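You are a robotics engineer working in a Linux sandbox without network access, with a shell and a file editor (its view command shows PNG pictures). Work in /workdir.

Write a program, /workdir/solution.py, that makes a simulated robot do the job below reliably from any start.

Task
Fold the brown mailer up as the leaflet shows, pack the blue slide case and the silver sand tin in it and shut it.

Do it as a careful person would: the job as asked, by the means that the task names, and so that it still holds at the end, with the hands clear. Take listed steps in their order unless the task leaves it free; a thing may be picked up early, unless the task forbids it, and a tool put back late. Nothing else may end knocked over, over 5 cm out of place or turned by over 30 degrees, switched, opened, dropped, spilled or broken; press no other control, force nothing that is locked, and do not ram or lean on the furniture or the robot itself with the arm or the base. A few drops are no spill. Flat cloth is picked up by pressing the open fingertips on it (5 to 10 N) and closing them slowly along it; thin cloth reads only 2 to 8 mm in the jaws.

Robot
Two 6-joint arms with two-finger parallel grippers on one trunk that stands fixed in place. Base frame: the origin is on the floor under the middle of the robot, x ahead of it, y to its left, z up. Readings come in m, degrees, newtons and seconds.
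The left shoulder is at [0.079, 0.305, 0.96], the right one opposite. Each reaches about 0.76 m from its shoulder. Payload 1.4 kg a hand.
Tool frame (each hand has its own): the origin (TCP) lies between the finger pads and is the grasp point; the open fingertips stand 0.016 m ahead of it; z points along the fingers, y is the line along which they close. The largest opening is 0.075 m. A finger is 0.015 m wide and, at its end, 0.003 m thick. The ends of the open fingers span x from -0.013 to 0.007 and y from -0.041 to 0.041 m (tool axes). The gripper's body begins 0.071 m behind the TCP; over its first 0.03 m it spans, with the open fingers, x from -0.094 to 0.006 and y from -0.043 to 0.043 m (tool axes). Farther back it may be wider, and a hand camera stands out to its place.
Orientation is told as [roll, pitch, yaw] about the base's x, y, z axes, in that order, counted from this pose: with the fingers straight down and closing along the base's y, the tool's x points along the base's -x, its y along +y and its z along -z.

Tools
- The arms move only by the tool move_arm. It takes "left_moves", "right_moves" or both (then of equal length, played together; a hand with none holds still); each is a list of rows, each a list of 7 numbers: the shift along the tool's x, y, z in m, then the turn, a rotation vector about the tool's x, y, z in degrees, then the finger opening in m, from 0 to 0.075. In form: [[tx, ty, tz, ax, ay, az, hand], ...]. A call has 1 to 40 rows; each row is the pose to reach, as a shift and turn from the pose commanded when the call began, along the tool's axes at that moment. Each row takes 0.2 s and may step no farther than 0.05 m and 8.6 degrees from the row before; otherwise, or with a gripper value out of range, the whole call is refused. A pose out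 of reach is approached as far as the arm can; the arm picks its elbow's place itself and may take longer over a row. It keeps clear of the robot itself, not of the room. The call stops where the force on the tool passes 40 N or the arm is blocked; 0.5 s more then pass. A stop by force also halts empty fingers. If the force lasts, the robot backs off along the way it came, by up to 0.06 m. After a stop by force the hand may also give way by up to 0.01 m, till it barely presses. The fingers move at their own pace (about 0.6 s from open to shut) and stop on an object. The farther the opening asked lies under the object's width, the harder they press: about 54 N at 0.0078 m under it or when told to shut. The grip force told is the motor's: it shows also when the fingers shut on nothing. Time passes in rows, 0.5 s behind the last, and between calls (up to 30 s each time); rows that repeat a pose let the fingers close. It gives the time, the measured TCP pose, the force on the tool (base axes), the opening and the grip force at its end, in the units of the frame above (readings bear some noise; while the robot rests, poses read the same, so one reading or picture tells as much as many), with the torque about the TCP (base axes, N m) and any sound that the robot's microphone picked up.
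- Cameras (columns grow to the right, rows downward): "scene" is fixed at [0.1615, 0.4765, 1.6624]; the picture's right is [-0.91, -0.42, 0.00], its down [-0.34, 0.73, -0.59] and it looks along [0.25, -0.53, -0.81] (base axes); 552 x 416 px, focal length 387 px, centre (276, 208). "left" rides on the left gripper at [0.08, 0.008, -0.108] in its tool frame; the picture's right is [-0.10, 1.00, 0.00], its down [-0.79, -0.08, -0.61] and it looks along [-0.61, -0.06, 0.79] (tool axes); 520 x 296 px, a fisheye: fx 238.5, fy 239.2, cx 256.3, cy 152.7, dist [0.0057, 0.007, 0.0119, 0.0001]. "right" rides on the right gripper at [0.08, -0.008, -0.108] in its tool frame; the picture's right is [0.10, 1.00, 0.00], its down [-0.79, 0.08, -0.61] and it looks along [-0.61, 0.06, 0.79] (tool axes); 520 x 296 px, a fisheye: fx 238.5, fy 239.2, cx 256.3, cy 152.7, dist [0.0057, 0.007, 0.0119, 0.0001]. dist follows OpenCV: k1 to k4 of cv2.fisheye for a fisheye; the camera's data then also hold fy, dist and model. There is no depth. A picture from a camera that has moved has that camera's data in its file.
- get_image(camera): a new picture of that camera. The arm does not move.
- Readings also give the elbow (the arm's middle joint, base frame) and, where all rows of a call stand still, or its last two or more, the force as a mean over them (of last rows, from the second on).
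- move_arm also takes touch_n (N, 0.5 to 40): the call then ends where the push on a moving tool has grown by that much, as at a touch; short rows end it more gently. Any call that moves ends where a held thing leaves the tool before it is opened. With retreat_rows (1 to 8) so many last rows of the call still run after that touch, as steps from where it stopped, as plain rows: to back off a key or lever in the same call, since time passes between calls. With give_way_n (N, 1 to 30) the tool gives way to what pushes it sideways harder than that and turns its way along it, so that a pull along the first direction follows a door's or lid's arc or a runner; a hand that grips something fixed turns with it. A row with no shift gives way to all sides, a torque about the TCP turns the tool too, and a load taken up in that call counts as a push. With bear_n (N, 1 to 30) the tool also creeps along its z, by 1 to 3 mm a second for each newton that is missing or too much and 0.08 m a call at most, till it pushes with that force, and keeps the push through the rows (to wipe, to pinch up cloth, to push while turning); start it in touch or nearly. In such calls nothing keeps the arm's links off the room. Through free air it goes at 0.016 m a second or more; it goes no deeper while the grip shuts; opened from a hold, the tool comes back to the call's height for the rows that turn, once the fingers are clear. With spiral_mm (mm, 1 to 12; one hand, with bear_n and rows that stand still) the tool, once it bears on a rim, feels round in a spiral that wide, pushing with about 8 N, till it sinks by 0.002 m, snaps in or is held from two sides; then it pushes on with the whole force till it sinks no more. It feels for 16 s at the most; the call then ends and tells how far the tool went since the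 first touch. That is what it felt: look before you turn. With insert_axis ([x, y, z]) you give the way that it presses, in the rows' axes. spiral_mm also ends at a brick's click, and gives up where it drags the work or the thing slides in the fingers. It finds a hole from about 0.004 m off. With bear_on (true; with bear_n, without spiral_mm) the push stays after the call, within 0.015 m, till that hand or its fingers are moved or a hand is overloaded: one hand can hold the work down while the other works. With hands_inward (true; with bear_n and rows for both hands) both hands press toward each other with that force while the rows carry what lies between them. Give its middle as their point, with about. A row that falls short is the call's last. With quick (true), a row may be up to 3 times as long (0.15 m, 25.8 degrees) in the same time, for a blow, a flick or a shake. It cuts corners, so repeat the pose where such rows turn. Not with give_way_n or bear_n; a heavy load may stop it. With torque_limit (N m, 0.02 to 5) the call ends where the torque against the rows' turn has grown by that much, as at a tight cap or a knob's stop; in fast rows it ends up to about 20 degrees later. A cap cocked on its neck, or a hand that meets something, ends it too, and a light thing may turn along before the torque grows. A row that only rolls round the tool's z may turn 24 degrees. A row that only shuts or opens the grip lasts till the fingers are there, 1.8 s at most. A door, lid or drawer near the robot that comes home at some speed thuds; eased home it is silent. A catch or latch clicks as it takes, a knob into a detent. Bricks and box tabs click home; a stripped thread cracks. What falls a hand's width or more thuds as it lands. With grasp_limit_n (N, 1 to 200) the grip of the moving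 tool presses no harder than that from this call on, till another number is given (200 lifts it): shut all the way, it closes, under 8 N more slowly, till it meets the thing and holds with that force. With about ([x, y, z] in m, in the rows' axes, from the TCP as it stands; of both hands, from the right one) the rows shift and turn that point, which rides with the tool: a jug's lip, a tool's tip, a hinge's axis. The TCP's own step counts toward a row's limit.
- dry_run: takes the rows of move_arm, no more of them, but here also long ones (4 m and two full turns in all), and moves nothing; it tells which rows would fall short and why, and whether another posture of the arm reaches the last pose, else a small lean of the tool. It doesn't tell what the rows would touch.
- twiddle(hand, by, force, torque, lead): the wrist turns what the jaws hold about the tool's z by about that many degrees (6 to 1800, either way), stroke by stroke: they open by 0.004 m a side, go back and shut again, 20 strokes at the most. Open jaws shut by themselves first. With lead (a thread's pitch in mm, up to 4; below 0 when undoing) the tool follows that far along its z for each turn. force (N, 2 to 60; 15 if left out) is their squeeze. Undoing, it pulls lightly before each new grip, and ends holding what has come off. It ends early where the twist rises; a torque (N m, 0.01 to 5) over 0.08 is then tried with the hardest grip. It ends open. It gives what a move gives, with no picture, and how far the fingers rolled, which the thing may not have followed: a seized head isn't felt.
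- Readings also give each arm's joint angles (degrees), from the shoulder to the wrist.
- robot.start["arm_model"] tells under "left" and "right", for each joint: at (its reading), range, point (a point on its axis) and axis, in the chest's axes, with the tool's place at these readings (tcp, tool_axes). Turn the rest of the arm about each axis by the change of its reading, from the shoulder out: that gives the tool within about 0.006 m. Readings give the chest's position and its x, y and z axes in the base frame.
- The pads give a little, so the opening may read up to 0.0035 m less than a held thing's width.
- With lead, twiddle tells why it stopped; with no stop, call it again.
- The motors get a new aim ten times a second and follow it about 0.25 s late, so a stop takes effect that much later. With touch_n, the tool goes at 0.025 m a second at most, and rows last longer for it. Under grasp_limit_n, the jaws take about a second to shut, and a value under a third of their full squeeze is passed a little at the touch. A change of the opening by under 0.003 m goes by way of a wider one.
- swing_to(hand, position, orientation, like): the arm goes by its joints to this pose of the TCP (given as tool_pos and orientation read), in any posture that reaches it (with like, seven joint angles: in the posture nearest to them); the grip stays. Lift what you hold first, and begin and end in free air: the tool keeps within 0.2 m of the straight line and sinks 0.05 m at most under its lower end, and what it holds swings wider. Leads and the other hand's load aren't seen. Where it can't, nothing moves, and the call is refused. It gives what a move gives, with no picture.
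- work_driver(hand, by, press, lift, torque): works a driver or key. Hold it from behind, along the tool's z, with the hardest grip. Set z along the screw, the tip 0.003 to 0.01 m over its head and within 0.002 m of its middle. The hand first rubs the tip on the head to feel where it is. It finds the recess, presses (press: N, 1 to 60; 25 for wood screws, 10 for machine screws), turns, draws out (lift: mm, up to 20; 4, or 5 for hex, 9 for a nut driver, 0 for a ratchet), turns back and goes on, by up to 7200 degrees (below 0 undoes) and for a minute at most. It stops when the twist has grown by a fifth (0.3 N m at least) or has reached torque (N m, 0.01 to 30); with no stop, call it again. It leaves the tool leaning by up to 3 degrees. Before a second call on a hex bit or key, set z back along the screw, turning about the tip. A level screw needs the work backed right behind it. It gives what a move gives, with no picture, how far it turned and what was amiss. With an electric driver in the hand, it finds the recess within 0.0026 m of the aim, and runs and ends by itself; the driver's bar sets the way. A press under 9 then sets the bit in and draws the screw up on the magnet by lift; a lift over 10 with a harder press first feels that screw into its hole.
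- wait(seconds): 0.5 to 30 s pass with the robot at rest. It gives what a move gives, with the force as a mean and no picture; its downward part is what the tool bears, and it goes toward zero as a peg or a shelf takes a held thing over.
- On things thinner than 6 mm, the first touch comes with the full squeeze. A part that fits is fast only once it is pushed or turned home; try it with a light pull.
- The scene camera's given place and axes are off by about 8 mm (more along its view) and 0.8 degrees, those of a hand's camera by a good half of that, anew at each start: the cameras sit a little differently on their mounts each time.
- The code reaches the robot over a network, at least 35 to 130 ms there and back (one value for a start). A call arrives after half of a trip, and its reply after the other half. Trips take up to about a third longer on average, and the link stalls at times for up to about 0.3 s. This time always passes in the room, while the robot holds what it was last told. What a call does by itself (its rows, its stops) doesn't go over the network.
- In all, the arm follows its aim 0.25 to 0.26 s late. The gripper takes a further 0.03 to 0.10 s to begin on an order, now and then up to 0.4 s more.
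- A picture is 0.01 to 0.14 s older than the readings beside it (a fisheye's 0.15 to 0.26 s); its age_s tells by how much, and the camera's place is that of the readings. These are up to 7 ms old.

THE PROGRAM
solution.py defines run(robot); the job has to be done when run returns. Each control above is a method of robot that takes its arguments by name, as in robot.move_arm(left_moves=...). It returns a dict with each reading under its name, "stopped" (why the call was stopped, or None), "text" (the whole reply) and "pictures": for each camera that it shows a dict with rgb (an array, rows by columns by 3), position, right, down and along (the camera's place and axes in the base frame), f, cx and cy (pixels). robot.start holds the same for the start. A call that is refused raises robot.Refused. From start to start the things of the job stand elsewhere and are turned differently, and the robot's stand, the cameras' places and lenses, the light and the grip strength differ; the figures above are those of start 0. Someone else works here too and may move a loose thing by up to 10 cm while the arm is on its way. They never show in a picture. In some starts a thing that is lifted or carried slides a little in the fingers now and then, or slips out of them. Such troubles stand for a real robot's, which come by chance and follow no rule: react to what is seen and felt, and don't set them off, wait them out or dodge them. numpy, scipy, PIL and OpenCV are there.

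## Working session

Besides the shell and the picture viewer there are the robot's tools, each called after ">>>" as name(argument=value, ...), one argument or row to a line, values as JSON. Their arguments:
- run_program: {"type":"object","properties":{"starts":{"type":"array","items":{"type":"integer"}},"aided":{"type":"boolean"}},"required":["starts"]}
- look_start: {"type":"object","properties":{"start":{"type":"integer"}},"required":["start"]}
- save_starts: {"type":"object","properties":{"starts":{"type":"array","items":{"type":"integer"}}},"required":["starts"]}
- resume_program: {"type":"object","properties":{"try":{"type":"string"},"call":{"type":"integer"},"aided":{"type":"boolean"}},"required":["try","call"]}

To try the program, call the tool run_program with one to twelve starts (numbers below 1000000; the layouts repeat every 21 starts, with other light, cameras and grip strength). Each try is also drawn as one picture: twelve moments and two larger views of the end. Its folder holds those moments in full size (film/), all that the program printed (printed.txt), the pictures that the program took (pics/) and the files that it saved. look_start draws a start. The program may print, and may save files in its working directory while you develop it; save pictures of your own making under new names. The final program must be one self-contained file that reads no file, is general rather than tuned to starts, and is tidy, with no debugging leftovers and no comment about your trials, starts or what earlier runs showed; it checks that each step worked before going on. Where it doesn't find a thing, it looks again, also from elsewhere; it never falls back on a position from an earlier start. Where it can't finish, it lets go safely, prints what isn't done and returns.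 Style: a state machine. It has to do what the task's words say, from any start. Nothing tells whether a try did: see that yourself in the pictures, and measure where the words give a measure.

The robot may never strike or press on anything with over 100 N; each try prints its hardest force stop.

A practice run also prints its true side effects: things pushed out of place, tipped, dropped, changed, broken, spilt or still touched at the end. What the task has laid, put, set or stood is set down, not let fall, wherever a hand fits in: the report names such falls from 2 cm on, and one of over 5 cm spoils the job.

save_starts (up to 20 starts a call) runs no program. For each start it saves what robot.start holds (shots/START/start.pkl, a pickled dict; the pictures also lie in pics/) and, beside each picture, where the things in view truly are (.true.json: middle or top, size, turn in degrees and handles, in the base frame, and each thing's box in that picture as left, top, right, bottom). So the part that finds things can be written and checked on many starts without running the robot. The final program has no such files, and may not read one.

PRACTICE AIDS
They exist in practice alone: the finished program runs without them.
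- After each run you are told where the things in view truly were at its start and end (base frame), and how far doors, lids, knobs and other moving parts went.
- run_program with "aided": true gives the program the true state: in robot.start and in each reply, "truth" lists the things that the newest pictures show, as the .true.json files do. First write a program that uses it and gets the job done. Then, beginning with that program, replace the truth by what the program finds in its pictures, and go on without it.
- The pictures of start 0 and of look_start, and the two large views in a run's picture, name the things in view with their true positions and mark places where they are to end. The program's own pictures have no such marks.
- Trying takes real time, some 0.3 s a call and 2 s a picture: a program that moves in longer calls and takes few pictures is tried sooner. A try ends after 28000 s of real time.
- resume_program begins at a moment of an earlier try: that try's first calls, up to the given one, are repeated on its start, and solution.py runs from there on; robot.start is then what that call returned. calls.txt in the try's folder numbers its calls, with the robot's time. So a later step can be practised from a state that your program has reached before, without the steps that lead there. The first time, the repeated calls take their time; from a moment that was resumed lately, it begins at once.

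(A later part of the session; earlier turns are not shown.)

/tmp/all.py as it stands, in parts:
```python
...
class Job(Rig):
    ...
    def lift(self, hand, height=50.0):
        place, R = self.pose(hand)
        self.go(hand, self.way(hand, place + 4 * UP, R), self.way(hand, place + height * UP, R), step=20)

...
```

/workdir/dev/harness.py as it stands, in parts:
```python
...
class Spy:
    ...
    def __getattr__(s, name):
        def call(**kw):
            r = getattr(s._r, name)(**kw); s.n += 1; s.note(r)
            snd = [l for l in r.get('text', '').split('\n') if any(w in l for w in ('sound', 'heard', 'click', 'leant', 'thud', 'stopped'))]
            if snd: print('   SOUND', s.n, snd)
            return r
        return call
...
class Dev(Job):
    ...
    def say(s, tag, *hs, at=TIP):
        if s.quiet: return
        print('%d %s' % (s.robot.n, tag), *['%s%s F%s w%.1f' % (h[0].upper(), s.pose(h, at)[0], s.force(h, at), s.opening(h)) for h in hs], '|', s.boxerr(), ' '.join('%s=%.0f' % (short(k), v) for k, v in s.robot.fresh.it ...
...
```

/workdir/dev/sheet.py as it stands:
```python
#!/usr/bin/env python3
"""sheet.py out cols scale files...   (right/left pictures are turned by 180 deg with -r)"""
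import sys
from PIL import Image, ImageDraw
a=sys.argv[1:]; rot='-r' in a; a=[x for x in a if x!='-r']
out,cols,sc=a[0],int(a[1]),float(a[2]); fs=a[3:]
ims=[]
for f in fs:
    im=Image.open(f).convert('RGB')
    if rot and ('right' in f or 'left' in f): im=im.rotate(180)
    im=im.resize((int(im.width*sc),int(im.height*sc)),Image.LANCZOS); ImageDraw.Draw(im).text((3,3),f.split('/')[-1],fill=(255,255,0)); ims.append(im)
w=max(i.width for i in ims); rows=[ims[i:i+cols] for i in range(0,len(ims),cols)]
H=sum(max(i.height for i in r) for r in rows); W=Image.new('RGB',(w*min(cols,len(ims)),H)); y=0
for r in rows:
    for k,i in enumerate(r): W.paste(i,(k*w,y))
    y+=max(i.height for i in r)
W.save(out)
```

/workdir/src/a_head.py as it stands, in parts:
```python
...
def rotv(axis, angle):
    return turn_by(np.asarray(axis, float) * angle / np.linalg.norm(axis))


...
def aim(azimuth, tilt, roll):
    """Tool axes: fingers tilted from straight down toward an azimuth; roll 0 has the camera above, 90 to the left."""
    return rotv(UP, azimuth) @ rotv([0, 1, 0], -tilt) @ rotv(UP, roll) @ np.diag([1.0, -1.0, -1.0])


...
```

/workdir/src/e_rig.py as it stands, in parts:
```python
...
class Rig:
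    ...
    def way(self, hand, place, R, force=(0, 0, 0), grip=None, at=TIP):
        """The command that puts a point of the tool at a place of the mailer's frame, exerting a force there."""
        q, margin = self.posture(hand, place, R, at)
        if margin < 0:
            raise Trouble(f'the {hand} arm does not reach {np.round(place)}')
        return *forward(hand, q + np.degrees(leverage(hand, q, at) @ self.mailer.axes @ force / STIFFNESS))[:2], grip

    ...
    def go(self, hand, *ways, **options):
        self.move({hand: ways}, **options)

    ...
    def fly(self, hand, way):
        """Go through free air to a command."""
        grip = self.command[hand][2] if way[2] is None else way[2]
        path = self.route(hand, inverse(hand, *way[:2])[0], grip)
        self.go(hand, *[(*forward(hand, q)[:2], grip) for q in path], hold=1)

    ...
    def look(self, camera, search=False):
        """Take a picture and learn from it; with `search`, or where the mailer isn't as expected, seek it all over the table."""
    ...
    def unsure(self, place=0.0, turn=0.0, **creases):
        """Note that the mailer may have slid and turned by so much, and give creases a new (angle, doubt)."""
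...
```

>>> resume_program(
  try="034_start6",
  call=114,
  aided=true,
)

```text
start 6: the program ran to its end; ended at 292 s after 14 calls; force stops 0; side effects: sample mailer back is still touched; sample mailer left back ear is still touched; picture: runs/035_start6/film.png
truly, at the start (base frame, m): brown mailer middle [0.461, 0.053, 0.741], turned 172.0 degrees; blue slide case middle [0.496, 0.336, 0.749], turned 46.0 degrees; brown mailer inside top [0.46, 0.049, 0.743], turned 172.0 degrees; silver sand tin middle [0.424, -0.367, 0.749], turned -23.0 degrees; brown mailer right lid wing middle [0.337, -0.1, 0.741], turned to 0.0 degrees (shut 90.0, open 0.0); brown mailer right back ear middle [0.341, -0.014, 0.741], turned to 0.0 degrees (shut 90.0, open 0.0); brown mailer lid middle [0.436, -0.114, 0.741], turned to -0.0 degrees (shut 90.0, open 0.0); brown mailer tuck flap middle [0.424, -0.194, 0.741], turned to -0.0 degrees (shut 90.0, open 0.0); brown mailer back wall middle [0.448, -0.032, 0.741], turned to -0.0 degrees (shut 90.0, open 0.0); brown mailer right outer wall middle [0.342, 0.071, 0.741], turned to -0.0 degrees (shut 90.0, open 0.0); brown mailer right wall top middle [0.308, 0.076, 0.741], turned to 0.0 degrees (shut 90.0, open 0.0); brown mailer right inner wall middle [0.274, 0.081, 0.741], turned to 0.0 degrees (shut 90.0, open 0.0); brown mailer left lid wing middle [0.535, -0.129, 0.741], turned to 0.0 degrees (shut 90.0, open 0.0); brown mailer left back ear middle [0.556, -0.046, 0.741], turned to 0.0 degrees (shut 90.0, open 0.0); brown mailer right front ear middle [0.366, 0.152, 0.741], turned to -0.0 degrees (shut 90.0, open 0.0); brown mailer front wall middle [0.473, 0.137, 0.741], turned to 0.0 degrees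 (shut 90.0, open 0.0)
truly, at the end (base frame, m): brown mailer middle [0.432, 0.006, 0.742], turned -89.0 degrees; blue slide case middle [0.496, 0.336, 0.749], turned 46.0 degrees; brown mailer inside top [0.436, 0.006, 0.743], turned -89.0 degrees; silver sand tin middle [0.424, -0.367, 0.749], turned -23.0 degrees; brown mailer left back ear middle [0.486, 0.115, 0.772], turned to -0.5 degrees (shut 90.0, open 0.0); brown mailer right wall top middle [0.433, -0.079, 0.806], turned to 69.5 degrees (shut 90.0, open 0.0); brown mailer right front ear middle [0.401, -0.079, 0.773], turned to 89.5 degrees (shut 90.0, open 0.0); brown mailer left lid wing middle [0.488, 0.107, 0.857], turned to 0.2 degrees (shut 90.0, open 0.0); brown mailer right inner wall middle [0.433, -0.075, 0.776], turned to 109.1 degrees (shut 90.0, open 0.0); brown mailer right outer wall middle [0.433, -0.082, 0.773], turned to 89.9 degrees (shut 90.0, open 0.0); brown mailer left outer wall middle [0.431, 0.126, 0.742], turned to 0.6 degrees (shut 90.0, open 0.0); brown mailer back wall middle [0.487, 0.006, 0.773], turned to 88.5 degrees (shut 90.0, open 0.0); brown mailer right lid wing middle [0.49, -0.094, 0.857], turned to 0.2 degrees (shut 90.0, open 0.0); brown mailer right back ear middle [0.464, -0.079, 0.772], turned to 89.5 degrees (shut 90.0, open 0.0); brown mailer left wall top middle [0.431, 0.161, 0.742], turned to -0.0 degrees (shut 90.0, open 0.0); brown mailer lid middle [0.489, 0.007, 0.857], turned to 0.5 degrees (shut 90.0, open 0.0)
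truly, parts that move: brown mailer right lid wing turns from 90 (shut) to 0 (open) degrees: 0 at the start, 0 to 0.2 on the way, 0.2 at the end; brown mailer right back ear turns from 90 (shut) to 0 (open) degrees: 0 at the start, -4.9 to 156.5 on the way, 89.5 at the end; brown mailer lid turns from 90 (shut) to 0 (open) degrees: -0 at the start, -2.9 to 10.7 on the way, 0.5 at the end; brown mailer tuck flap turns from 90 (shut) to 0 (open) degrees: -0 at the start, -0 to 20.8 on the way, 16.9 at the end; brown mailer back wall turns from 90 (shut) to 0 (open) degrees: -0 at the start, -0.1 to 138 on the way, 88.5 at the end; brown mailer right outer wall turns from 90 (shut) to 0 (open) degrees: -0 at the start, -0 to 90.4 on the way, 89.9 at the end; brown mailer right wall top turns from 90 (shut) to 0 (open) degrees: 0 at the start, 0 to 99.3 on the way, 69.5 at the end; brown mailer right inner wall turns from 90 (shut) to 0 (open) degrees: 0 at the start, 0 to 109.1 on the way, 109.1 at the end
116 look right 0.75 box err -2 -1 1.1 front=88(+1~1) back=89(+1~1) tuck=17(+1~2) fe-=-19(+1~1)
117 tipped L[-77.   54.8  53.5] F[ 3.3  1.5 -4.4] w1.8 | box err -0 -3 0.1 TILT 8 z24 front=88 back=88 tuck=17 fe-=-19 o-=-2 top-=4 i-=6
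119 under R[201.8  -5.3  11.2] F[ 1.8 -0.6  1.2] w0.0 L[-73.   53.1  40.1] F[ 0.6  0.3 -7.3] w1.8 | box err 1 -1 1.1 back=90 fe-=-19 fe+=87 be+=85 o+=9 top+=6 i+=5
120 up R[114.2  -5.5  85.3] F[ 0.  -0.2 -0.5] w69.9 L[-72.6  53.   40.3] F[ 0.3  0.2 -7.2] w1.8 | box err 1 -1 1.1 back=90 fe-=-19 fe+=89 be+=89 o+=82 top+=6 i+=5
121 over R[75.3 -5.7 78.3] F[-2.4  0.4 -1.2] w69.9 | box err 1 -1 1.1 front=88 back=90 fe+=90 be+=90 o+=90 top+=26 i+=13
122 over R[59.3 -4.4 52.1] F[ 1.2 -0.8  1. ] w69.9 | box err 1 -1 1.1 front=88 back=90 fe+=90 be+=90 o+=90 top+=78 i+=12
123 over R[66.5 -3.6 24.7] F[ 0.1 -0.8  0.8] w43.7 | box err 1 -1 1.1 front=88 back=90 fe+=90 be+=90 o+=90 top+=99 i+=41
124 over R[75.1 -3.  15. ] F[-0.1 -0.2 -1.1] w28.7 | box err 1 -1 1.1 front=88 back=90 fe+=90 be+=90 o+=90 top+=99 i+=60
125 pinch R[84.7 -3.  14.7] F[-0.2 -0.3 -0.7] w8.2 L[-72.8  52.7  40.1] F[ 0.6  0.4 -7.2] w1.8 | box err 1 0 1.1 front=86 back=88 fe+=90 be+=90 o+=90 top+=72 i+=108
128 look right 0.70 box err -0 1 0.3 back=88(+1~1) fe+=90(+1~4) be+=90(+1~4) o+=90(-0~1) top+=70(+20~4) i+=109(-19~4)
CHECKPOINT fold_side1 call 128 t=292
```

View /workdir/runs/035_start6/film.png

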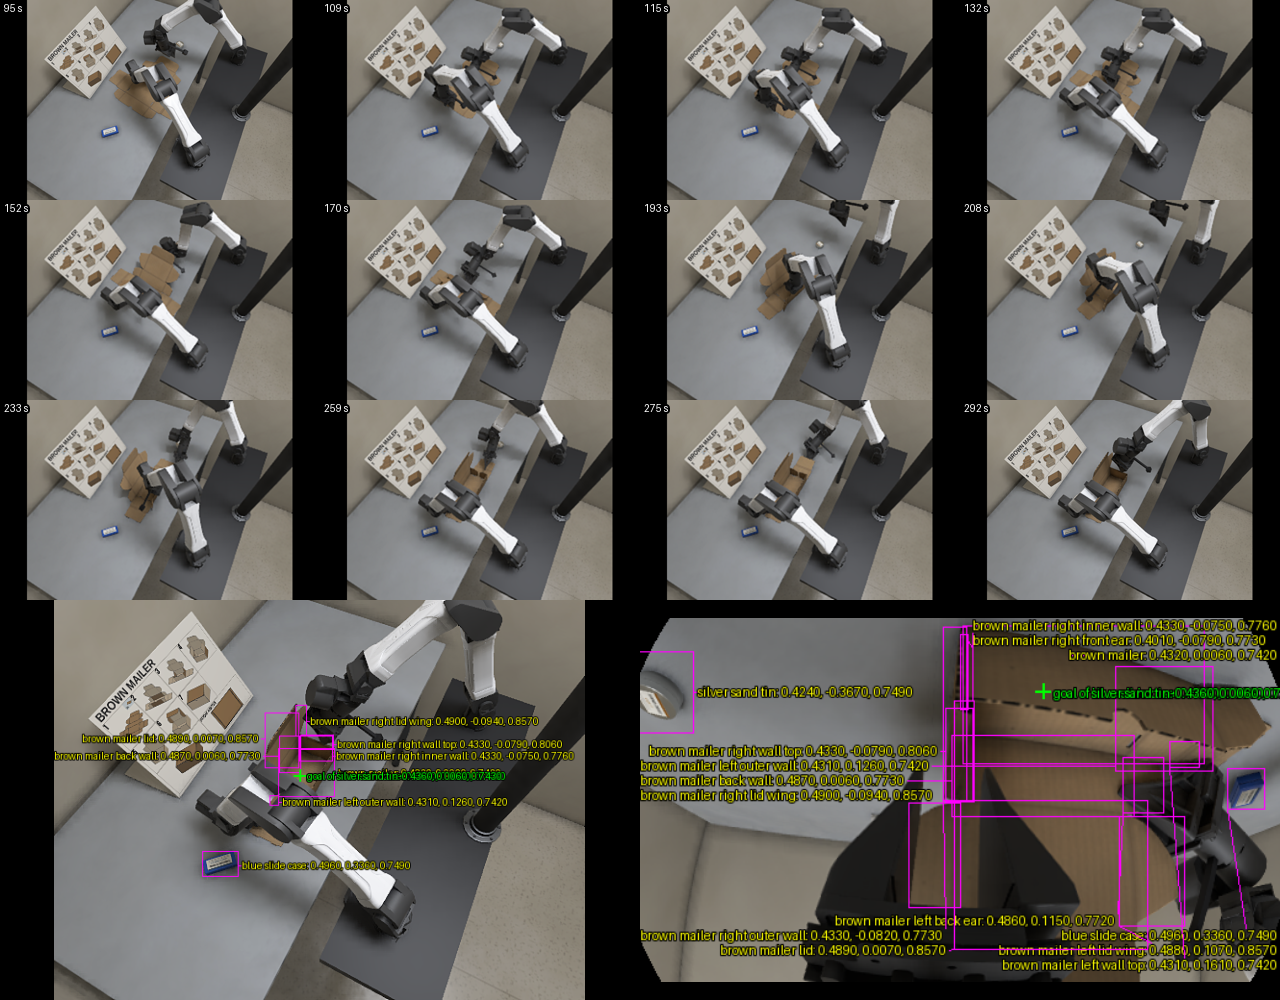

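```bash
cd /workdir; ls runs/035_start6 runs/035_start6/pics runs/035_start6/film; tail -15 runs/035_start6/calls.txt | cut -c1-250
```

```text
runs/035_start6:
calls.txt
ck_fold_side1.pkl
film
film.png
pics
printed.txt
shots.pkl
solution.py

runs/035_start6/film:
00_95s.png
01_109s.png
02_115s.png
03_132s.png
04_152s.png
05_170s.png
06_193s.png
07_208s.png
08_233s.png
09_259s.png
10_275s.png
11_292s.png

runs/035_start6/pics:
149_right.json
149_right.png
163_right.json
163_right.png
114 260.9 s move_arm
115 265.3 s move_arm
116 265.4 s get_image
117 269.2 s move_arm
118 271.0 s move_arm
119 275.0 s move_arm
120 278.6 s move_arm
121 280.8 s move_arm
122 283.2 s move_arm
123 285.9 s move_arm
124 287.6 s move_arm
125 289.3 s move_arm
126 290.9 s move_arm
127 292.3 s move_arm
128 292.3 s get_image
```

```bash
cd /workdir; cat > dev/x1.py <<'E'
def seat(j):
    hand, side = 'right', 1
    j.unsure(1, 1, **{'top+': (70, 10), 'inner+': (109, 10)})
    R = aim(90 + 90 * side, 0, 90 * side) @ rotv([0, 1, 0], -30)
    R = aim(180, 25, 0)
    j.fly(hand, j.way(hand, (84, 0, 100), R, grip=0))
    j.look(hand)
    j.go(hand, j.way(hand, (84, 0, 72), R), step=10)
    for f in (4, 8, 12, 16, 22):
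        j.go(hand, j.way(hand, (84, 0, 67), R, (0, 0, -f)), step=4)
        j.say('press %d' % f, hand)
    j.lift(hand)
    j.look(hand)
E
./mk "@seat" 035/fold_side1 dev/x1.py
```

```text
/workdir/runs/035_start6/ck_fold_side1.pkl call 128
```

>>> resume_program(
  try="035_start6",
  call=128,
  aided=true,
)

```text
start 6: the program ran to its end; ended at 307 s after 10 calls; force stops 0; side effects: sample mailer back is still touched; sample mailer left back ear is still touched; picture: runs/036_start6/film.png
truly, at the start (base frame, m): brown mailer middle [0.461, 0.053, 0.741], turned 172.0 degrees; blue slide case middle [0.496, 0.336, 0.749], turned 46.0 degrees; brown mailer inside top [0.46, 0.049, 0.743], turned 172.0 degrees; silver sand tin middle [0.424, -0.367, 0.749], turned -23.0 degrees; brown mailer right lid wing middle [0.337, -0.1, 0.741], turned to 0.0 degrees (shut 90.0, open 0.0); brown mailer right back ear middle [0.341, -0.014, 0.741], turned to 0.0 degrees (shut 90.0, open 0.0); brown mailer lid middle [0.436, -0.114, 0.741], turned to -0.0 degrees (shut 90.0, open 0.0); brown mailer tuck flap middle [0.424, -0.194, 0.741], turned to -0.0 degrees (shut 90.0, open 0.0); brown mailer back wall middle [0.448, -0.032, 0.741], turned to -0.0 degrees (shut 90.0, open 0.0); brown mailer right outer wall middle [0.342, 0.071, 0.741], turned to -0.0 degrees (shut 90.0, open 0.0); brown mailer right wall top middle [0.308, 0.076, 0.741], turned to 0.0 degrees (shut 90.0, open 0.0); brown mailer right inner wall middle [0.274, 0.081, 0.741], turned to 0.0 degrees (shut 90.0, open 0.0); brown mailer left lid wing middle [0.535, -0.129, 0.741], turned to 0.0 degrees (shut 90.0, open 0.0); brown mailer left back ear middle [0.556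, -0.046, 0.741], turned to 0.0 degrees (shut 90.0, open 0.0); brown mailer right front ear middle [0.366, 0.152, 0.741], turned to -0.0 degrees (shut 90.0, open 0.0); brown mailer front wall middle [0.473, 0.137, 0.741], turned to 0.0 degrees (shut 90.0, open 0.0)
truly, at the end (base frame, m): brown mailer middle [0.432, 0.006, 0.742], turned -90.0 degrees; blue slide case middle [0.496, 0.336, 0.749], turned 46.0 degrees; brown mailer inside top [0.436, 0.006, 0.743], turned -90.0 degrees; silver sand tin middle [0.424, -0.367, 0.749], turned -23.0 degrees; brown mailer left back ear middle [0.486, 0.115, 0.772], turned to -0.0 degrees (shut 90.0, open 0.0); brown mailer right wall top middle [0.433, -0.079, 0.806], turned to 69.6 degrees (shut 90.0, open 0.0); brown mailer right lid wing middle [0.489, -0.094, 0.857], turned to 0.1 degrees (shut 90.0, open 0.0); brown mailer left lid wing middle [0.487, 0.107, 0.857], turned to 0.2 degrees (shut 90.0, open 0.0); brown mailer left outer wall middle [0.431, 0.126, 0.742], turned to 0.6 degrees (shut 90.0, open 0.0); brown mailer right inner wall middle [0.433, -0.075, 0.776], turned to 108.6 degrees (shut 90.0, open 0.0); brown mailer right outer wall middle [0.433, -0.082, 0.773], turned to 89.8 degrees (shut 90.0, open 0.0); brown mailer back wall middle [0.487, 0.006, 0.773], turned to 88.8 degrees (shut 90.0, open 0.0); brown mailer right front ear middle [0.401, -0.079, 0.773], turned to 89.5 degrees (shut 90.0, open 0.0); brown mailer right back ear middle [0.464, -0.079, 0.772], turned to 89.5 degrees (shut 90.0, open 0.0); brown mailer left wall top middle [0.431, 0.161, 0.742], turned to -0.0 degrees (shut 90.0, open 0.0); brown mailer lid middle [0.488, 0.006, 0.857], turned to 0.5 degrees (shut 90.0, open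 0.0)
truly, parts that move: brown mailer right lid wing turns from 90 (shut) to 0 (open) degrees: 0 at the start, 0 to 0.2 on the way, 0.1 at the end; brown mailer right back ear turns from 90 (shut) to 0 (open) degrees: 0 at the start, 0 to 90 on the way, 89.5 at the end; brown mailer lid turns from 90 (shut) to 0 (open) degrees: -0 at the start, -0 to 1.2 on the way, 0.5 at the end; brown mailer tuck flap turns from 90 (shut) to 0 (open) degrees: -0 at the start, -0 to -0 on the way, -0 at the end; brown mailer back wall turns from 90 (shut) to 0 (open) degrees: -0 at the start, -0 to 89.8 on the way, 88.8 at the end; brown mailer right outer wall turns from 90 (shut) to 0 (open) degrees: -0 at the start, -0 to 90.4 on the way, 89.8 at the end; brown mailer right wall top turns from 90 (shut) to 0 (open) degrees: 0 at the start, 0 to 99.3 on the way, 69.6 at the end; brown mailer right inner wall turns from 90 (shut) to 0 (open) degrees: 0 at the start, 0 to 109.1 on the way, 108.6 at the end
130 look right 0.77 box err 0 0 0.1 back=89(+1~1) fe+=90(+1~4) be+=90(+1~4) o+=90(-0~1) top+=70(+1~7) i+=109(-2~6)
132 press 4 R[85.4 -2.6 65.9] F[-0.5  0.3 -4.2] w0.0 | box err 0 0 0.1 back=89 fe+=90 be+=90 o+=90 top+=70 i+=109
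133 press 8 R[85.8 -3.8 64.6] F[ 0.3  0.6 -7.2] w0.0 | box err 0 0 0.1 back=89 fe+=90 be+=90 o+=90 top+=70 i+=109
134 press 12 R[86.2 -5.1 63.5] F[  0.7   0.3 -10.7] w0.0 | box err 0 0 0.1 back=89 fe+=90 be+=90 o+=90 top+=69 i+=109
135 press 16 R[87.1 -7.6 61.1] F[  1.6  -0.  -13.4] w0.0 | box err 0 0 0.1 back=89 fe+=90 be+=90 o+=90 top+=70 i+=109
136 press 22 R[ 88.3 -10.   55.5] F[  4.9  -0.3 -14.4] w0.0 | box err 0 0 0.1 back=89 fe+=90 be+=90 o+=90 top+=70 i+=109
138 look right 0.50 box err 0 0 1.1 back=89(+1~1) fe+=90(+1~4) be+=90(+1~4) o+=90(+0~0) top+=70(+1~7) i+=109(-1~6)
CHECKPOINT seat call 138 t=307
```

```bash
cd /workdir; ls runs/036_start6/pics; python3 dev/sheet.py pics/a.png 2 1.5 runs/036_start6/pics/*.png; sed -i 's/R = aim(180, 25, 0)/R = aim(180, 15, 0); at = np.array([-4., 0, 16])/; s/(84, 0, 100), R, grip=0/(80, 0, 100), R, grip=0, at=at/; s/(84, 0, 72), R)/(80, 0, 72), R, at=at)/; s/(84, 0, 67), R, (0, 0, -f))/(80, 0, 67), R, (0, 0, -f), at=at)/; s/% f, hand)/% f, hand, at=at)/; s/(4, 8, 12, 16, 22)/(3, 6, 9, 12, 16)/' dev/x1.py; ./mk "@seat" 035/fold_side1 dev/x1.py
```

```text
165_right.json
165_right.png
167_right.json
167_right.png
176_right.json
176_right.png
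/workdir/runs/035_start6/ck_fold_side1.pkl call 128
```

View /workdir/pics/a.png

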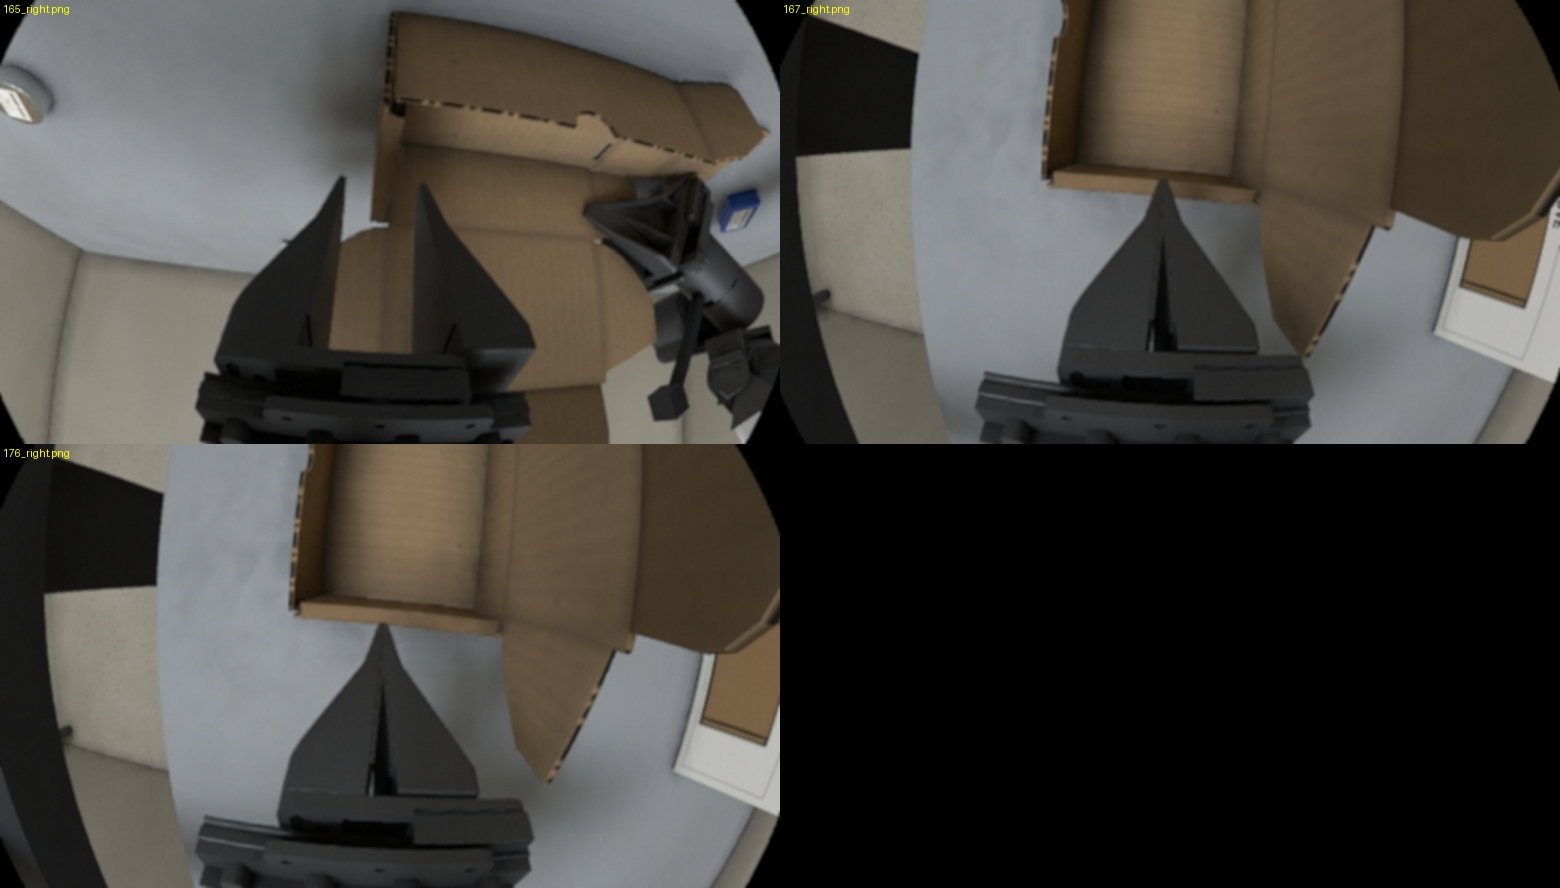

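>>> resume_program(
  try="035_start6",
  call=128,
  aided=true,
)

```text
start 6: the program ran to its end; ended at 306 s after 10 calls; force stops 0; side effects: sample mailer back is still touched; sample mailer left back ear is still touched; picture: runs/037_start6/film.png
truly, at the start (base frame, m): brown mailer middle [0.461, 0.053, 0.741], turned 172.0 degrees; blue slide case middle [0.496, 0.336, 0.749], turned 46.0 degrees; brown mailer inside top [0.46, 0.049, 0.743], turned 172.0 degrees; silver sand tin middle [0.424, -0.367, 0.749], turned -23.0 degrees; brown mailer right lid wing middle [0.337, -0.1, 0.741], turned to 0.0 degrees (shut 90.0, open 0.0); brown mailer right back ear middle [0.341, -0.014, 0.741], turned to 0.0 degrees (shut 90.0, open 0.0); brown mailer lid middle [0.436, -0.114, 0.741], turned to -0.0 degrees (shut 90.0, open 0.0); brown mailer tuck flap middle [0.424, -0.194, 0.741], turned to -0.0 degrees (shut 90.0, open 0.0); brown mailer back wall middle [0.448, -0.032, 0.741], turned to -0.0 degrees (shut 90.0, open 0.0); brown mailer right outer wall middle [0.342, 0.071, 0.741], turned to -0.0 degrees (shut 90.0, open 0.0); brown mailer right wall top middle [0.308, 0.076, 0.741], turned to 0.0 degrees (shut 90.0, open 0.0); brown mailer right inner wall middle [0.274, 0.081, 0.741], turned to 0.0 degrees (shut 90.0, open 0.0); brown mailer left lid wing middle [0.535, -0.129, 0.741], turned to 0.0 degrees (shut 90.0, open 0.0); brown mailer left back ear middle [0.556, -0.046, 0.741], turned to 0.0 degrees (shut 90.0, open 0.0); brown mailer right front ear middle [0.366, 0.152, 0.741], turned to -0.0 degrees (shut 90.0, open 0.0); brown mailer front wall middle [0.473, 0.137, 0.741], turned to 0.0 degrees (shut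 90.0, open 0.0)
truly, at the end (base frame, m): brown mailer middle [0.432, 0.006, 0.742], turned -89.0 degrees; blue slide case middle [0.496, 0.336, 0.749], turned 46.0 degrees; brown mailer inside top [0.436, 0.006, 0.743], turned -89.0 degrees; silver sand tin middle [0.424, -0.367, 0.749], turned -23.0 degrees; brown mailer left back ear middle [0.486, 0.115, 0.772], turned to -0.2 degrees (shut 90.0, open 0.0); brown mailer right wall top middle [0.433, -0.079, 0.806], turned to 69.5 degrees (shut 90.0, open 0.0); brown mailer right lid wing middle [0.489, -0.094, 0.857], turned to 0.1 degrees (shut 90.0, open 0.0); brown mailer left lid wing middle [0.487, 0.107, 0.857], turned to 0.2 degrees (shut 90.0, open 0.0); brown mailer left outer wall middle [0.431, 0.126, 0.742], turned to 0.6 degrees (shut 90.0, open 0.0); brown mailer back wall middle [0.487, 0.006, 0.773], turned to 88.8 degrees (shut 90.0, open 0.0); brown mailer right inner wall middle [0.433, -0.075, 0.776], turned to 108.8 degrees (shut 90.0, open 0.0); brown mailer right outer wall middle [0.433, -0.083, 0.773], turned to 89.8 degrees (shut 90.0, open 0.0); brown mailer right front ear middle [0.401, -0.08, 0.773], turned to 89.5 degrees (shut 90.0, open 0.0); brown mailer right back ear middle [0.464, -0.079, 0.772], turned to 89.5 degrees (shut 90.0, open 0.0); brown mailer left wall top middle [0.431, 0.161, 0.742], turned to -0.0 degrees (shut 90.0, open 0.0); brown mailer lid middle [0.488, 0.006, 0.857], turned to 0.5 degrees (shut 90.0, open 0.0)
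truly, parts that move: brown mailer right lid wing turns from 90 (shut) to 0 (open) degrees: 0 at the start, 0 to 0.2 on the way, 0.1 at the end; brown mailer right back ear turns from 90 (shut) to 0 (open) degrees: 0 at the start, 0 to 89.5 on the way, 89.5 at the end; brown mailer lid turns from 90 (shut) to 0 (open) degrees: -0 at the start, -0 to 0.5 on the way, 0.5 at the end; brown mailer tuck flap turns from 90 (shut) to 0 (open) degrees: -0 at the start, -0 to -0 on the way, -0 at the end; brown mailer back wall turns from 90 (shut) to 0 (open) degrees: -0 at the start, -0 to 88.8 on the way, 88.8 at the end; brown mailer right outer wall turns from 90 (shut) to 0 (open) degrees: -0 at the start, -0 to 89.9 on the way, 89.8 at the end; brown mailer right wall top turns from 90 (shut) to 0 (open) degrees: 0 at the start, 0 to 69.6 on the way, 69.5 at the end; brown mailer right inner wall turns from 90 (shut) to 0 (open) degrees: 0 at the start, 0 to 109.1 on the way, 108.8 at the end
130 look right 0.72 box err 0 0 0.1 back=89(+1~1) fe+=90(+1~4) be+=90(+1~4) o+=90(-0~1) top+=70(+1~6) i+=109(-1~6)
132 press 3 R[79.7 -1.4 66.6] F[ 0.2  0.1 -2.6] w0.1 | box err 0 0 0.1 back=89 fe+=90 be+=90 o+=90 top+=70 i+=109
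133 press 6 R[80.1 -1.7 65.5] F[ 0.8  0.1 -4.6] w0.1 | box err 0 0 0.1 back=89 fe+=90 be+=90 o+=90 top+=70 i+=109
134 press 9 R[80.8 -3.3 64.6] F[ 0.9  0.2 -7.2] w0.1 | box err 0 0 0.1 back=89 fe+=90 be+=90 o+=90 top+=70 i+=109
135 press 12 R[81.1 -4.3 63.7] F[ 1.3  0.1 -9.5] w0.1 | box err 0 0 0.1 back=89 fe+=90 be+=90 o+=90 top+=70 i+=109
136 press 16 R[82.  -6.8 61.4] F[  2.   -0.  -11.7] w0.1 | box err 0 0 0.1 back=89 fe+=90 be+=90 o+=90 top+=70 i+=109
138 look right 0.59 box err 0 0 0.1 back=89(+1~1) fe+=90(+1~4) be+=90(+1~4) o+=90(+0~1) top+=70(+1~6) i+=109(-1~6)
CHECKPOINT seat call 138 t=306
```

```bash
cd /workdir; python3 - <<'E'
import json,glob
for f in glob.glob('shots/6/pics/*scene*.true.json')[:1]:
    d=json.load(open(f))
    d=d if isinstance(d,list) else d.get('things',d)
    for t in d:
        if 'inner' in t['name'] or 'top' in t['name'] or t['name']=='brown mailer' or 'outer' in t['name']: print(t)
E
python3 - <<'E'
s=open('/workdir/dev/harness.py').read()
s=s.replace("""            snd = [l for l in r.get('text', '').split('\\n') if any(w in l for w in ('sound', 'heard', 'click', 'leant', 'thud', 'stopped'))]
""","""            snd = [l[:200] for l in r.get('text', '').split('\\n') if l and not re.match(r'(time|(left|right)_(tool_pos|orientation|force|moment|grip_width|grasp_force|joint angles|elbow)|chest \\w+):', l)] if name != 'get_image' else []
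""")
open('/workdir/dev/harness.py','w').write(s)
E
./mk "fold_side:1" 034/hold_back1
```

```text
{'name': 'brown mailer', 'centre': [0.461, 0.053, 0.741], 'size': [0.176, 0.108, 0.003], 'yaw': 172.0, 'tilt': 0, 'foot_top_z': [0.74, 0.743], 'box': [204, 164, 280, 224]}
{'name': 'brown mailer right outer wall', 'centre': [0.342, 0.071, 0.741], 'moves': 'turns', 'axis': [0.15, 0.99, 0.0], 'pivot': [0.374, 0.066, 0.741], 'now': -0.0, 'shut_open': [90.0, 0.0], 'box': [256, 195, 299, 237]}
{'name': 'brown mailer right wall top', 'centre': [0.308, 0.076, 0.741], 'moves': 'turns', 'axis': [0.15, 0.99, 0.0], 'pivot': [0.311, 0.075, 0.741], 'now': 0.0, 'shut_open': [90.0, 0.0], 'box': [276, 207, 300, 237]}
{'name': 'brown mailer right inner wall', 'centre': [0.274, 0.081, 0.741], 'handles': [[0.251, 0.084, 0.741]], 'moves': 'turns', 'axis': [0.15, 0.99, 0.0], 'pivot': [0.305, 0.076, 0.741], 'now': 0.0, 'shut_open': [90.0, 0.0], 'box': [278, 208, 319, 249]}
/workdir/runs/034_start6/ck_hold_back1.pkl call 114
```

>>> resume_program(
  try="034_start6",
  call=114,
  aided=true,
)

```text
start 6: the program ran to its end; ended at 292 s after 14 calls; force stops 0; side effects: sample mailer back is still touched; sample mailer left back ear is still touched; picture: runs/038_start6/film.png
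truly, at the start (base frame, m): brown mailer middle [0.461, 0.053, 0.741], turned 172.0 degrees; blue slide case middle [0.496, 0.336, 0.749], turned 46.0 degrees; brown mailer inside top [0.46, 0.049, 0.743], turned 172.0 degrees; silver sand tin middle [0.424, -0.367, 0.749], turned -23.0 degrees; brown mailer right lid wing middle [0.337, -0.1, 0.741], turned to 0.0 degrees (shut 90.0, open 0.0); brown mailer right back ear middle [0.341, -0.014, 0.741], turned to 0.0 degrees (shut 90.0, open 0.0); brown mailer lid middle [0.436, -0.114, 0.741], turned to -0.0 degrees (shut 90.0, open 0.0); brown mailer tuck flap middle [0.424, -0.194, 0.741], turned to -0.0 degrees (shut 90.0, open 0.0); brown mailer back wall middle [0.448, -0.032, 0.741], turned to -0.0 degrees (shut 90.0, open 0.0); brown mailer right outer wall middle [0.342, 0.071, 0.741], turned to -0.0 degrees (shut 90.0, open 0.0); brown mailer right wall top middle [0.308, 0.076, 0.741], turned to 0.0 degrees (shut 90.0, open 0.0); brown mailer right inner wall middle [0.274, 0.081, 0.741], turned to 0.0 degrees (shut 90.0, open 0.0); brown mailer left lid wing middle [0.535, -0.129, 0.741], turned to 0.0 degrees (shut 90.0, open 0.0); brown mailer left back ear middle [0.556, -0.046, 0.741], turned to 0.0 degrees (shut 90.0, open 0.0); brown mailer right front ear middle [0.366, 0.152, 0.741], turned to -0.0 degrees (shut 90.0, open 0.0); brown mailer front wall middle [0.473, 0.137, 0.741], turned to 0.0 degrees (shut 90.0, open 0.0)
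truly, at the end (base frame, m): brown mailer middle [0.433, 0.006, 0.741], turned -90.0 degrees; blue slide case middle [0.496, 0.336, 0.749], turned 46.0 degrees; brown mailer inside top [0.437, 0.006, 0.743], turned -90.0 degrees; silver sand tin middle [0.424, -0.367, 0.749], turned -23.0 degrees; brown mailer left back ear middle [0.487, 0.115, 0.772], turned to 0.3 degrees (shut 90.0, open 0.0); brown mailer right wall top middle [0.433, -0.079, 0.805], turned to 78.5 degrees (shut 90.0, open 0.0); brown mailer right front ear middle [0.401, -0.079, 0.773], turned to 89.5 degrees (shut 90.0, open 0.0); brown mailer left lid wing middle [0.487, 0.107, 0.857], turned to 0.2 degrees (shut 90.0, open 0.0); brown mailer right inner wall middle [0.433, -0.075, 0.775], turned to 100.7 degrees (shut 90.0, open 0.0); brown mailer right outer wall middle [0.433, -0.082, 0.773], turned to 89.6 degrees (shut 90.0, open 0.0); brown mailer left outer wall middle [0.432, 0.126, 0.742], turned to 0.7 degrees (shut 90.0, open 0.0); brown mailer back wall middle [0.487, 0.006, 0.773], turned to 88.9 degrees (shut 90.0, open 0.0); brown mailer right lid wing middle [0.488, -0.094, 0.857], turned to 0.2 degrees (shut 90.0, open 0.0); brown mailer right back ear middle [0.464, -0.079, 0.772], turned to 89.5 degrees (shut 90.0, open 0.0); brown mailer left wall top middle [0.432, 0.161, 0.742], turned to -0.1 degrees (shut 90.0, open 0.0); brown mailer lid middle [0.488, 0.006, 0.857], turned to 1.0 degrees (shut 90.0, open 0.0)
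truly, parts that move: brown mailer right lid wing turns from 90 (shut) to 0 (open) degrees: 0 at the start, 0 to 0.2 on the way, 0.2 at the end; brown mailer right back ear turns from 90 (shut) to 0 (open) degrees: 0 at the start, 0 to 90 on the way, 89.5 at the end; brown mailer lid turns from 90 (shut) to 0 (open) degrees: -0 at the start, -0 to 1.2 on the way, 1 at the end; brown mailer tuck flap turns from 90 (shut) to 0 (open) degrees: -0 at the start, -0 to -0 on the way, -0 at the end; brown mailer back wall turns from 90 (shut) to 0 (open) degrees: -0 at the start, -0 to 89.8 on the way, 88.9 at the end; brown mailer right outer wall turns from 90 (shut) to 0 (open) degrees: -0 at the start, -0 to 90.4 on the way, 89.6 at the end; brown mailer right wall top turns from 90 (shut) to 0 (open) degrees: 0 at the start, 0 to 98.8 on the way, 78.5 at the end; brown mailer right inner wall turns from 90 (shut) to 0 (open) degrees: 0 at the start, 0 to 106.9 on the way, 100.7 at the end
   SOUND 115 ["right joints allow a turn about the tool's z of: [120.0, -120.0]"]
116 look right 0.74 box err -2 -1 1.1 front=88(+1~1) back=89(+1~1) fe-=-19(+1~1)
   SOUND 117 ["left joints allow a turn about the tool's z of: [220.0, -10.0]"]
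117 tipped L[-76.8  54.6  53.4] F[ 3.1  1.4 -4.4] w1.8 | box err -0 -3 0.1 TILT 8 z24 front=88 back=88 fe-=-19 o-=-2 top-=4 i-=6
   SOUND 118 ["right joints allow a turn about the tool's z of: [100.0, -140.0]"]
   SOUND 119 ["left joints allow a turn about the tool's z of: [220.0, -10.0]"]
119 under R[202.1  -4.9  11. ] F[ 1.8 -0.9  1.2] w0.0 L[-72.6  53.2  40.5] F[ 0.3  0.  -7.2] w1.8 | box err -0 -2 1.1 back=90 fe-=-19 fe+=87 o+=10 top+=6 i+=5
   SOUND 120 ["right joints allow a turn about the tool's z of: [70.0, -160.0]"]
120 up R[113.6  -5.5  85.4] F[ 0.8 -0.5  0.1] w69.9 L[-72.7  53.3  40.4] F[ 0.4  0.1 -7.2] w1.8 | box err 1 -1 1.1 back=90 fe+=89 be+=89 o+=83 top+=6 i+=5
   SOUND 121 ["right joints allow a turn about the tool's z of: [70.0, -170.0]"]
121 over R[75.6 -5.6 78.8] F[-3.4  0.9 -1.7] w69.9 | box err 1 -1 1.1 back=90 fe+=90 be+=90 o+=90 top+=25 i+=13
   SOUND 122 ["right joints allow a turn about the tool's z of: [80.0, -160.0]"]
122 over R[59.9 -4.2 52. ] F[ 1.  -0.7  0.5] w69.9 | box err 1 -1 1.1 front=88 back=90 fe+=90 be+=90 o+=90 top+=78 i+=12
   SOUND 123 ["right joints allow a turn about the tool's z of: [80.0, -160.0]"]
123 over R[65.9 -3.1 24.6] F[ 0.6 -1.1  1.3] w44.6 | box err 1 -1 1.1 front=88 back=90 fe+=90 be+=90 o+=90 top+=99 i+=41
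   SOUND 124 ["right joints allow a turn about the tool's z of: [80.0, -160.0]"]
124 over R[74.9 -2.7 14.5] F[ 0.2 -0.8 -0.1] w29.2 | box err 1 -1 1.1 front=88 back=90 fe+=89 be+=90 o+=89 top+=98 i+=61
   SOUND 125 ['left_mean force: [-0.09, 0.03, 8.45]', 'right_mean force: [2.19, 2.0, 3.98]', "right joints allow a turn about the tool's z of: [80.0, -150.0]"]
125 pinch R[84.4 -2.7 14.2] F[ 0.1 -0.8  0.2] w8.5 L[-72.8  53.2  40.3] F[ 0.5  0.  -7.2] w1.8 | box err 1 -1 1.1 front=87 back=89 fe+=90 be+=90 o+=90 top+=73 i+=107
   SOUND 126 ['left_mean force: [-0.02, 0.23, 9.01]', 'right_mean force: [-1.92, -1.22, 1.28]', "right joints allow a turn about the tool's z of: [80.0, -150.0]"]
   SOUND 127 ["right joints allow a turn about the tool's z of: [80.0, -160.0]"]
128 look right 0.67 box err 0 1 1.1 back=89(+1~1) fe+=90(+1~4) be+=90(+1~4) o+=90(+1~1) top+=78(+11~4) i+=101(-11~4)
CHECKPOINT fold_side1 call 128 t=292
```

```bash
cd /workdir; sed -i "s/|elbow)|chest/|elbow|mean force)|\\\\w+ joints allow a turn about the tool's z of|chest/; s/re.match(r'(time/re.match(r\"(time/; s/chest \\\\w+):', l)/chest \\\\w+):\", l)/" dev/harness.py; grep -n "snd =" dev/harness.py
cat > dev/x1.py <<'E'
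def seat(j):
    hand, side = 'right', 1
    j.unsure(1, 1, **{'top+': (70, 10), 'inner+': (109, 10)})
    R = aim(180, 12, 0); at = np.array([-4., 0, 16])
    j.fly(hand, j.way(hand, (80.5, 0, 100), R, grip=0, at=at))
    j.look(hand)
    j.go(hand, j.way(hand, (80.5, 0, 72), R, at=at), step=10)
    for f in (8, 14, 18, 22, 26, 30, 34):
        j.go(hand, j.way(hand, (80.5, 0, 67 - 0.3 * f), R, (0, 0, -f), at=at), step=4)
        j.say('press %d' % f, hand, at=at); print(j.reading['right_force'])
    j.lift(hand)
    j.look(hand)
E
./mk "@seat" 035/fold_side1 dev/x1.py
```

```text
21:            snd = [l[:200] for l in r.get('text', '').split('\n') if l and not re.match(r"(time|(left|right)_(tool_pos|orientation|force|moment|grip_width|grasp_force|joint angles|elbow|mean force)|\w+ joints allow a turn about the tool's z of|chest \w+):", l)] if name != 'get_image' else []
/workdir/runs/035_start6/ck_fold_side1.pkl call 128
```

>>> resume_program(
  try="035_start6",
  call=128,
  aided=true,
)

```text
start 6: the program ran to its end; ended at 306 s after 8 calls; force stops 1, the hardest at 42 N; side effects: sample mailer back is still touched; sample mailer left back ear is still touched; sample mailer right roll is still touched; picture: runs/039_start6/film.png
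truly, at the start (base frame, m): brown mailer middle [0.461, 0.053, 0.741], turned 172.0 degrees; blue slide case middle [0.496, 0.336, 0.749], turned 46.0 degrees; brown mailer inside top [0.46, 0.049, 0.743], turned 172.0 degrees; silver sand tin middle [0.424, -0.367, 0.749], turned -23.0 degrees; brown mailer right lid wing middle [0.337, -0.1, 0.741], turned to 0.0 degrees (shut 90.0, open 0.0); brown mailer right back ear middle [0.341, -0.014, 0.741], turned to 0.0 degrees (shut 90.0, open 0.0); brown mailer lid middle [0.436, -0.114, 0.741], turned to -0.0 degrees (shut 90.0, open 0.0); brown mailer tuck flap middle [0.424, -0.194, 0.741], turned to -0.0 degrees (shut 90.0, open 0.0); brown mailer back wall middle [0.448, -0.032, 0.741], turned to -0.0 degrees (shut 90.0, open 0.0); brown mailer right outer wall middle [0.342, 0.071, 0.741], turned to -0.0 degrees (shut 90.0, open 0.0); brown mailer right wall top middle [0.308, 0.076, 0.741], turned to 0.0 degrees (shut 90.0, open 0.0); brown mailer right inner wall middle [0.274, 0.081, 0.741], turned to 0.0 degrees (shut 90.0, open 0.0); brown mailer left lid wing middle [0.535, -0.129, 0.741], turned to 0.0 degrees (shut 90.0, open 0.0); brown mailer left back ear middle [0.556, -0.046, 0.741], turned to 0.0 degrees (shut 90.0, open 0.0); brown mailer right front ear middle [0.366, 0.152, 0.741], turned to -0.0 degrees (shut 90.0, open 0.0); brown mailer front wall middle [0.473, 0.137, 0.741], turned to 0.0 degrees (shut 90.0, open 0.0)
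truly, at the end (base frame, m): brown mailer middle [0.431, 0.004, 0.742], turned -90.0 degrees; blue slide case middle [0.496, 0.336, 0.749], turned 46.0 degrees; brown mailer inside top [0.435, 0.004, 0.743], turned -90.0 degrees; silver sand tin middle [0.424, -0.367, 0.749], turned -23.0 degrees; brown mailer right wall top middle [0.432, -0.081, 0.806], turned to 69.8 degrees (shut 90.0, open 0.0); brown mailer left back ear middle [0.485, 0.113, 0.772], turned to -0.2 degrees (shut 90.0, open 0.0); brown mailer right inner wall middle [0.432, -0.077, 0.776], turned to 108.3 degrees (shut 90.0, open 0.0); brown mailer right outer wall middle [0.432, -0.084, 0.773], turned to 89.8 degrees (shut 90.0, open 0.0); brown mailer right front ear middle [0.4, -0.081, 0.773], turned to 89.5 degrees (shut 90.0, open 0.0); brown mailer right back ear middle [0.463, -0.081, 0.772], turned to 89.5 degrees (shut 90.0, open 0.0); brown mailer left lid wing middle [0.487, 0.105, 0.857], turned to 0.2 degrees (shut 90.0, open 0.0); brown mailer right lid wing middle [0.488, -0.096, 0.857], turned to 0.1 degrees (shut 90.0, open 0.0); brown mailer left outer wall middle [0.431, 0.124, 0.742], turned to 0.6 degrees (shut 90.0, open 0.0); brown mailer back wall middle [0.486, 0.005, 0.773], turned to 88.7 degrees (shut 90.0, open 0.0); brown mailer lid middle [0.487, 0.005, 0.857], turned to 0.5 degrees (shut 90.0, open 0.0); brown mailer front wall middle [0.375, 0.004, 0.773], turned to 86.5 degrees (shut 90.0, open 0.0)
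truly, parts that move: brown mailer right lid wing turns from 90 (shut) to 0 (open) degrees: 0 at the start, 0 to 0.2 on the way, 0.1 at the end; brown mailer right back ear turns from 90 (shut) to 0 (open) degrees: 0 at the start, 0 to 89.5 on the way, 89.5 at the end; brown mailer lid turns from 90 (shut) to 0 (open) degrees: -0 at the start, -0 to 0.5 on the way, 0.5 at the end; brown mailer tuck flap turns from 90 (shut) to 0 (open) degrees: -0 at the start, -0 to -0 on the way, -0 at the end; brown mailer back wall turns from 90 (shut) to 0 (open) degrees: -0 at the start, -0 to 88.9 on the way, 88.7 at the end; brown mailer right outer wall turns from 90 (shut) to 0 (open) degrees: -0 at the start, -0 to 90 on the way, 89.8 at the end; brown mailer right wall top turns from 90 (shut) to 0 (open) degrees: 0 at the start, 0 to 69.9 on the way, 69.8 at the end; brown mailer right inner wall turns from 90 (shut) to 0 (open) degrees: 0 at the start, 0 to 109.1 on the way, 108.3 at the end
130 look right 0.73 box err -0 0 0.2 back=89(+1~1) fe+=90(+1~4) be+=90(+1~4) o+=90(-0~1) top+=70(+1~6) i+=109(-1~6)
132 press 8 R[81.6 -4.1 65.2] F[-0.9  0.6 -9.7] w0.0 | box err -0 0 0.2 back=89 fe+=90 be+=90 o+=90 top+=70 i+=108
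[0.5, -2.3, 17.9]
133 press 14 R[82.6 -7.7 60.9] F[  0.2   0.8 -13.7] w0.0 | box err -0 -1 0.2 back=89 fe+=90 be+=90 o+=90 top+=70 i+=109
[1.5, -1.9, 24.2]
134 press 18 R[83.3 -9.6 56.9] F[  1.3   0.4 -15.2] w0.0 | box err -0 -1 0.2 back=89 fe+=90 be+=90 o+=90 top+=70 i+=109
[2.1, -2.0, 26.5]
135 press 22 R[ 84.2 -10.7  54.6] F[  1.6   0.2 -18.3] w0.0 | box err -0 -1 0.2 back=89 fe+=90 be+=90 o+=90 top+=70 i+=108
[-0.4, -0.5, 34.2]
   SOUND 136 ['stops so far: 1, the hardest at 42 N', 'stopped in row 3 (right hand): the force on the tool passed its limit at 42 N (the readings are from after the stop); the commanded pose is now the measured one']
call 136 t call last):
  File "solution.py", line 1152, in dev_run
    else: st(j)
          ~~^^^
  File "solution.py", line 1167, in seat
    j.go(hand, j.way(hand, (80.5, 0, 67 - 0.3 * f), R, (0, 0, -f), at=at), step=4)
    ~~~~^^^^^^^^^^^^^^^^^^^^^^^^^^^^^^^^^^^^^^^^^^^^^^^^^^^^^^^^^^^^^^^^^^^^^^^^^^
  File "solution.py", line 692, in go
    self.move({hand: ways}, **options)
    ~~~~~~~~~^^^^^^^^^^^^^^^^^^^^^^^^^
  File "solution.py", line 689, in move
    raise Trouble(f'the robot stopped: {why}')
<run_path>.Trouble: the robot stopped: stopped in row 3 (right hand): the force on the tool passed its limit at 42 N (the readings are from after the stop); the commanded pose is now the measured one
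```

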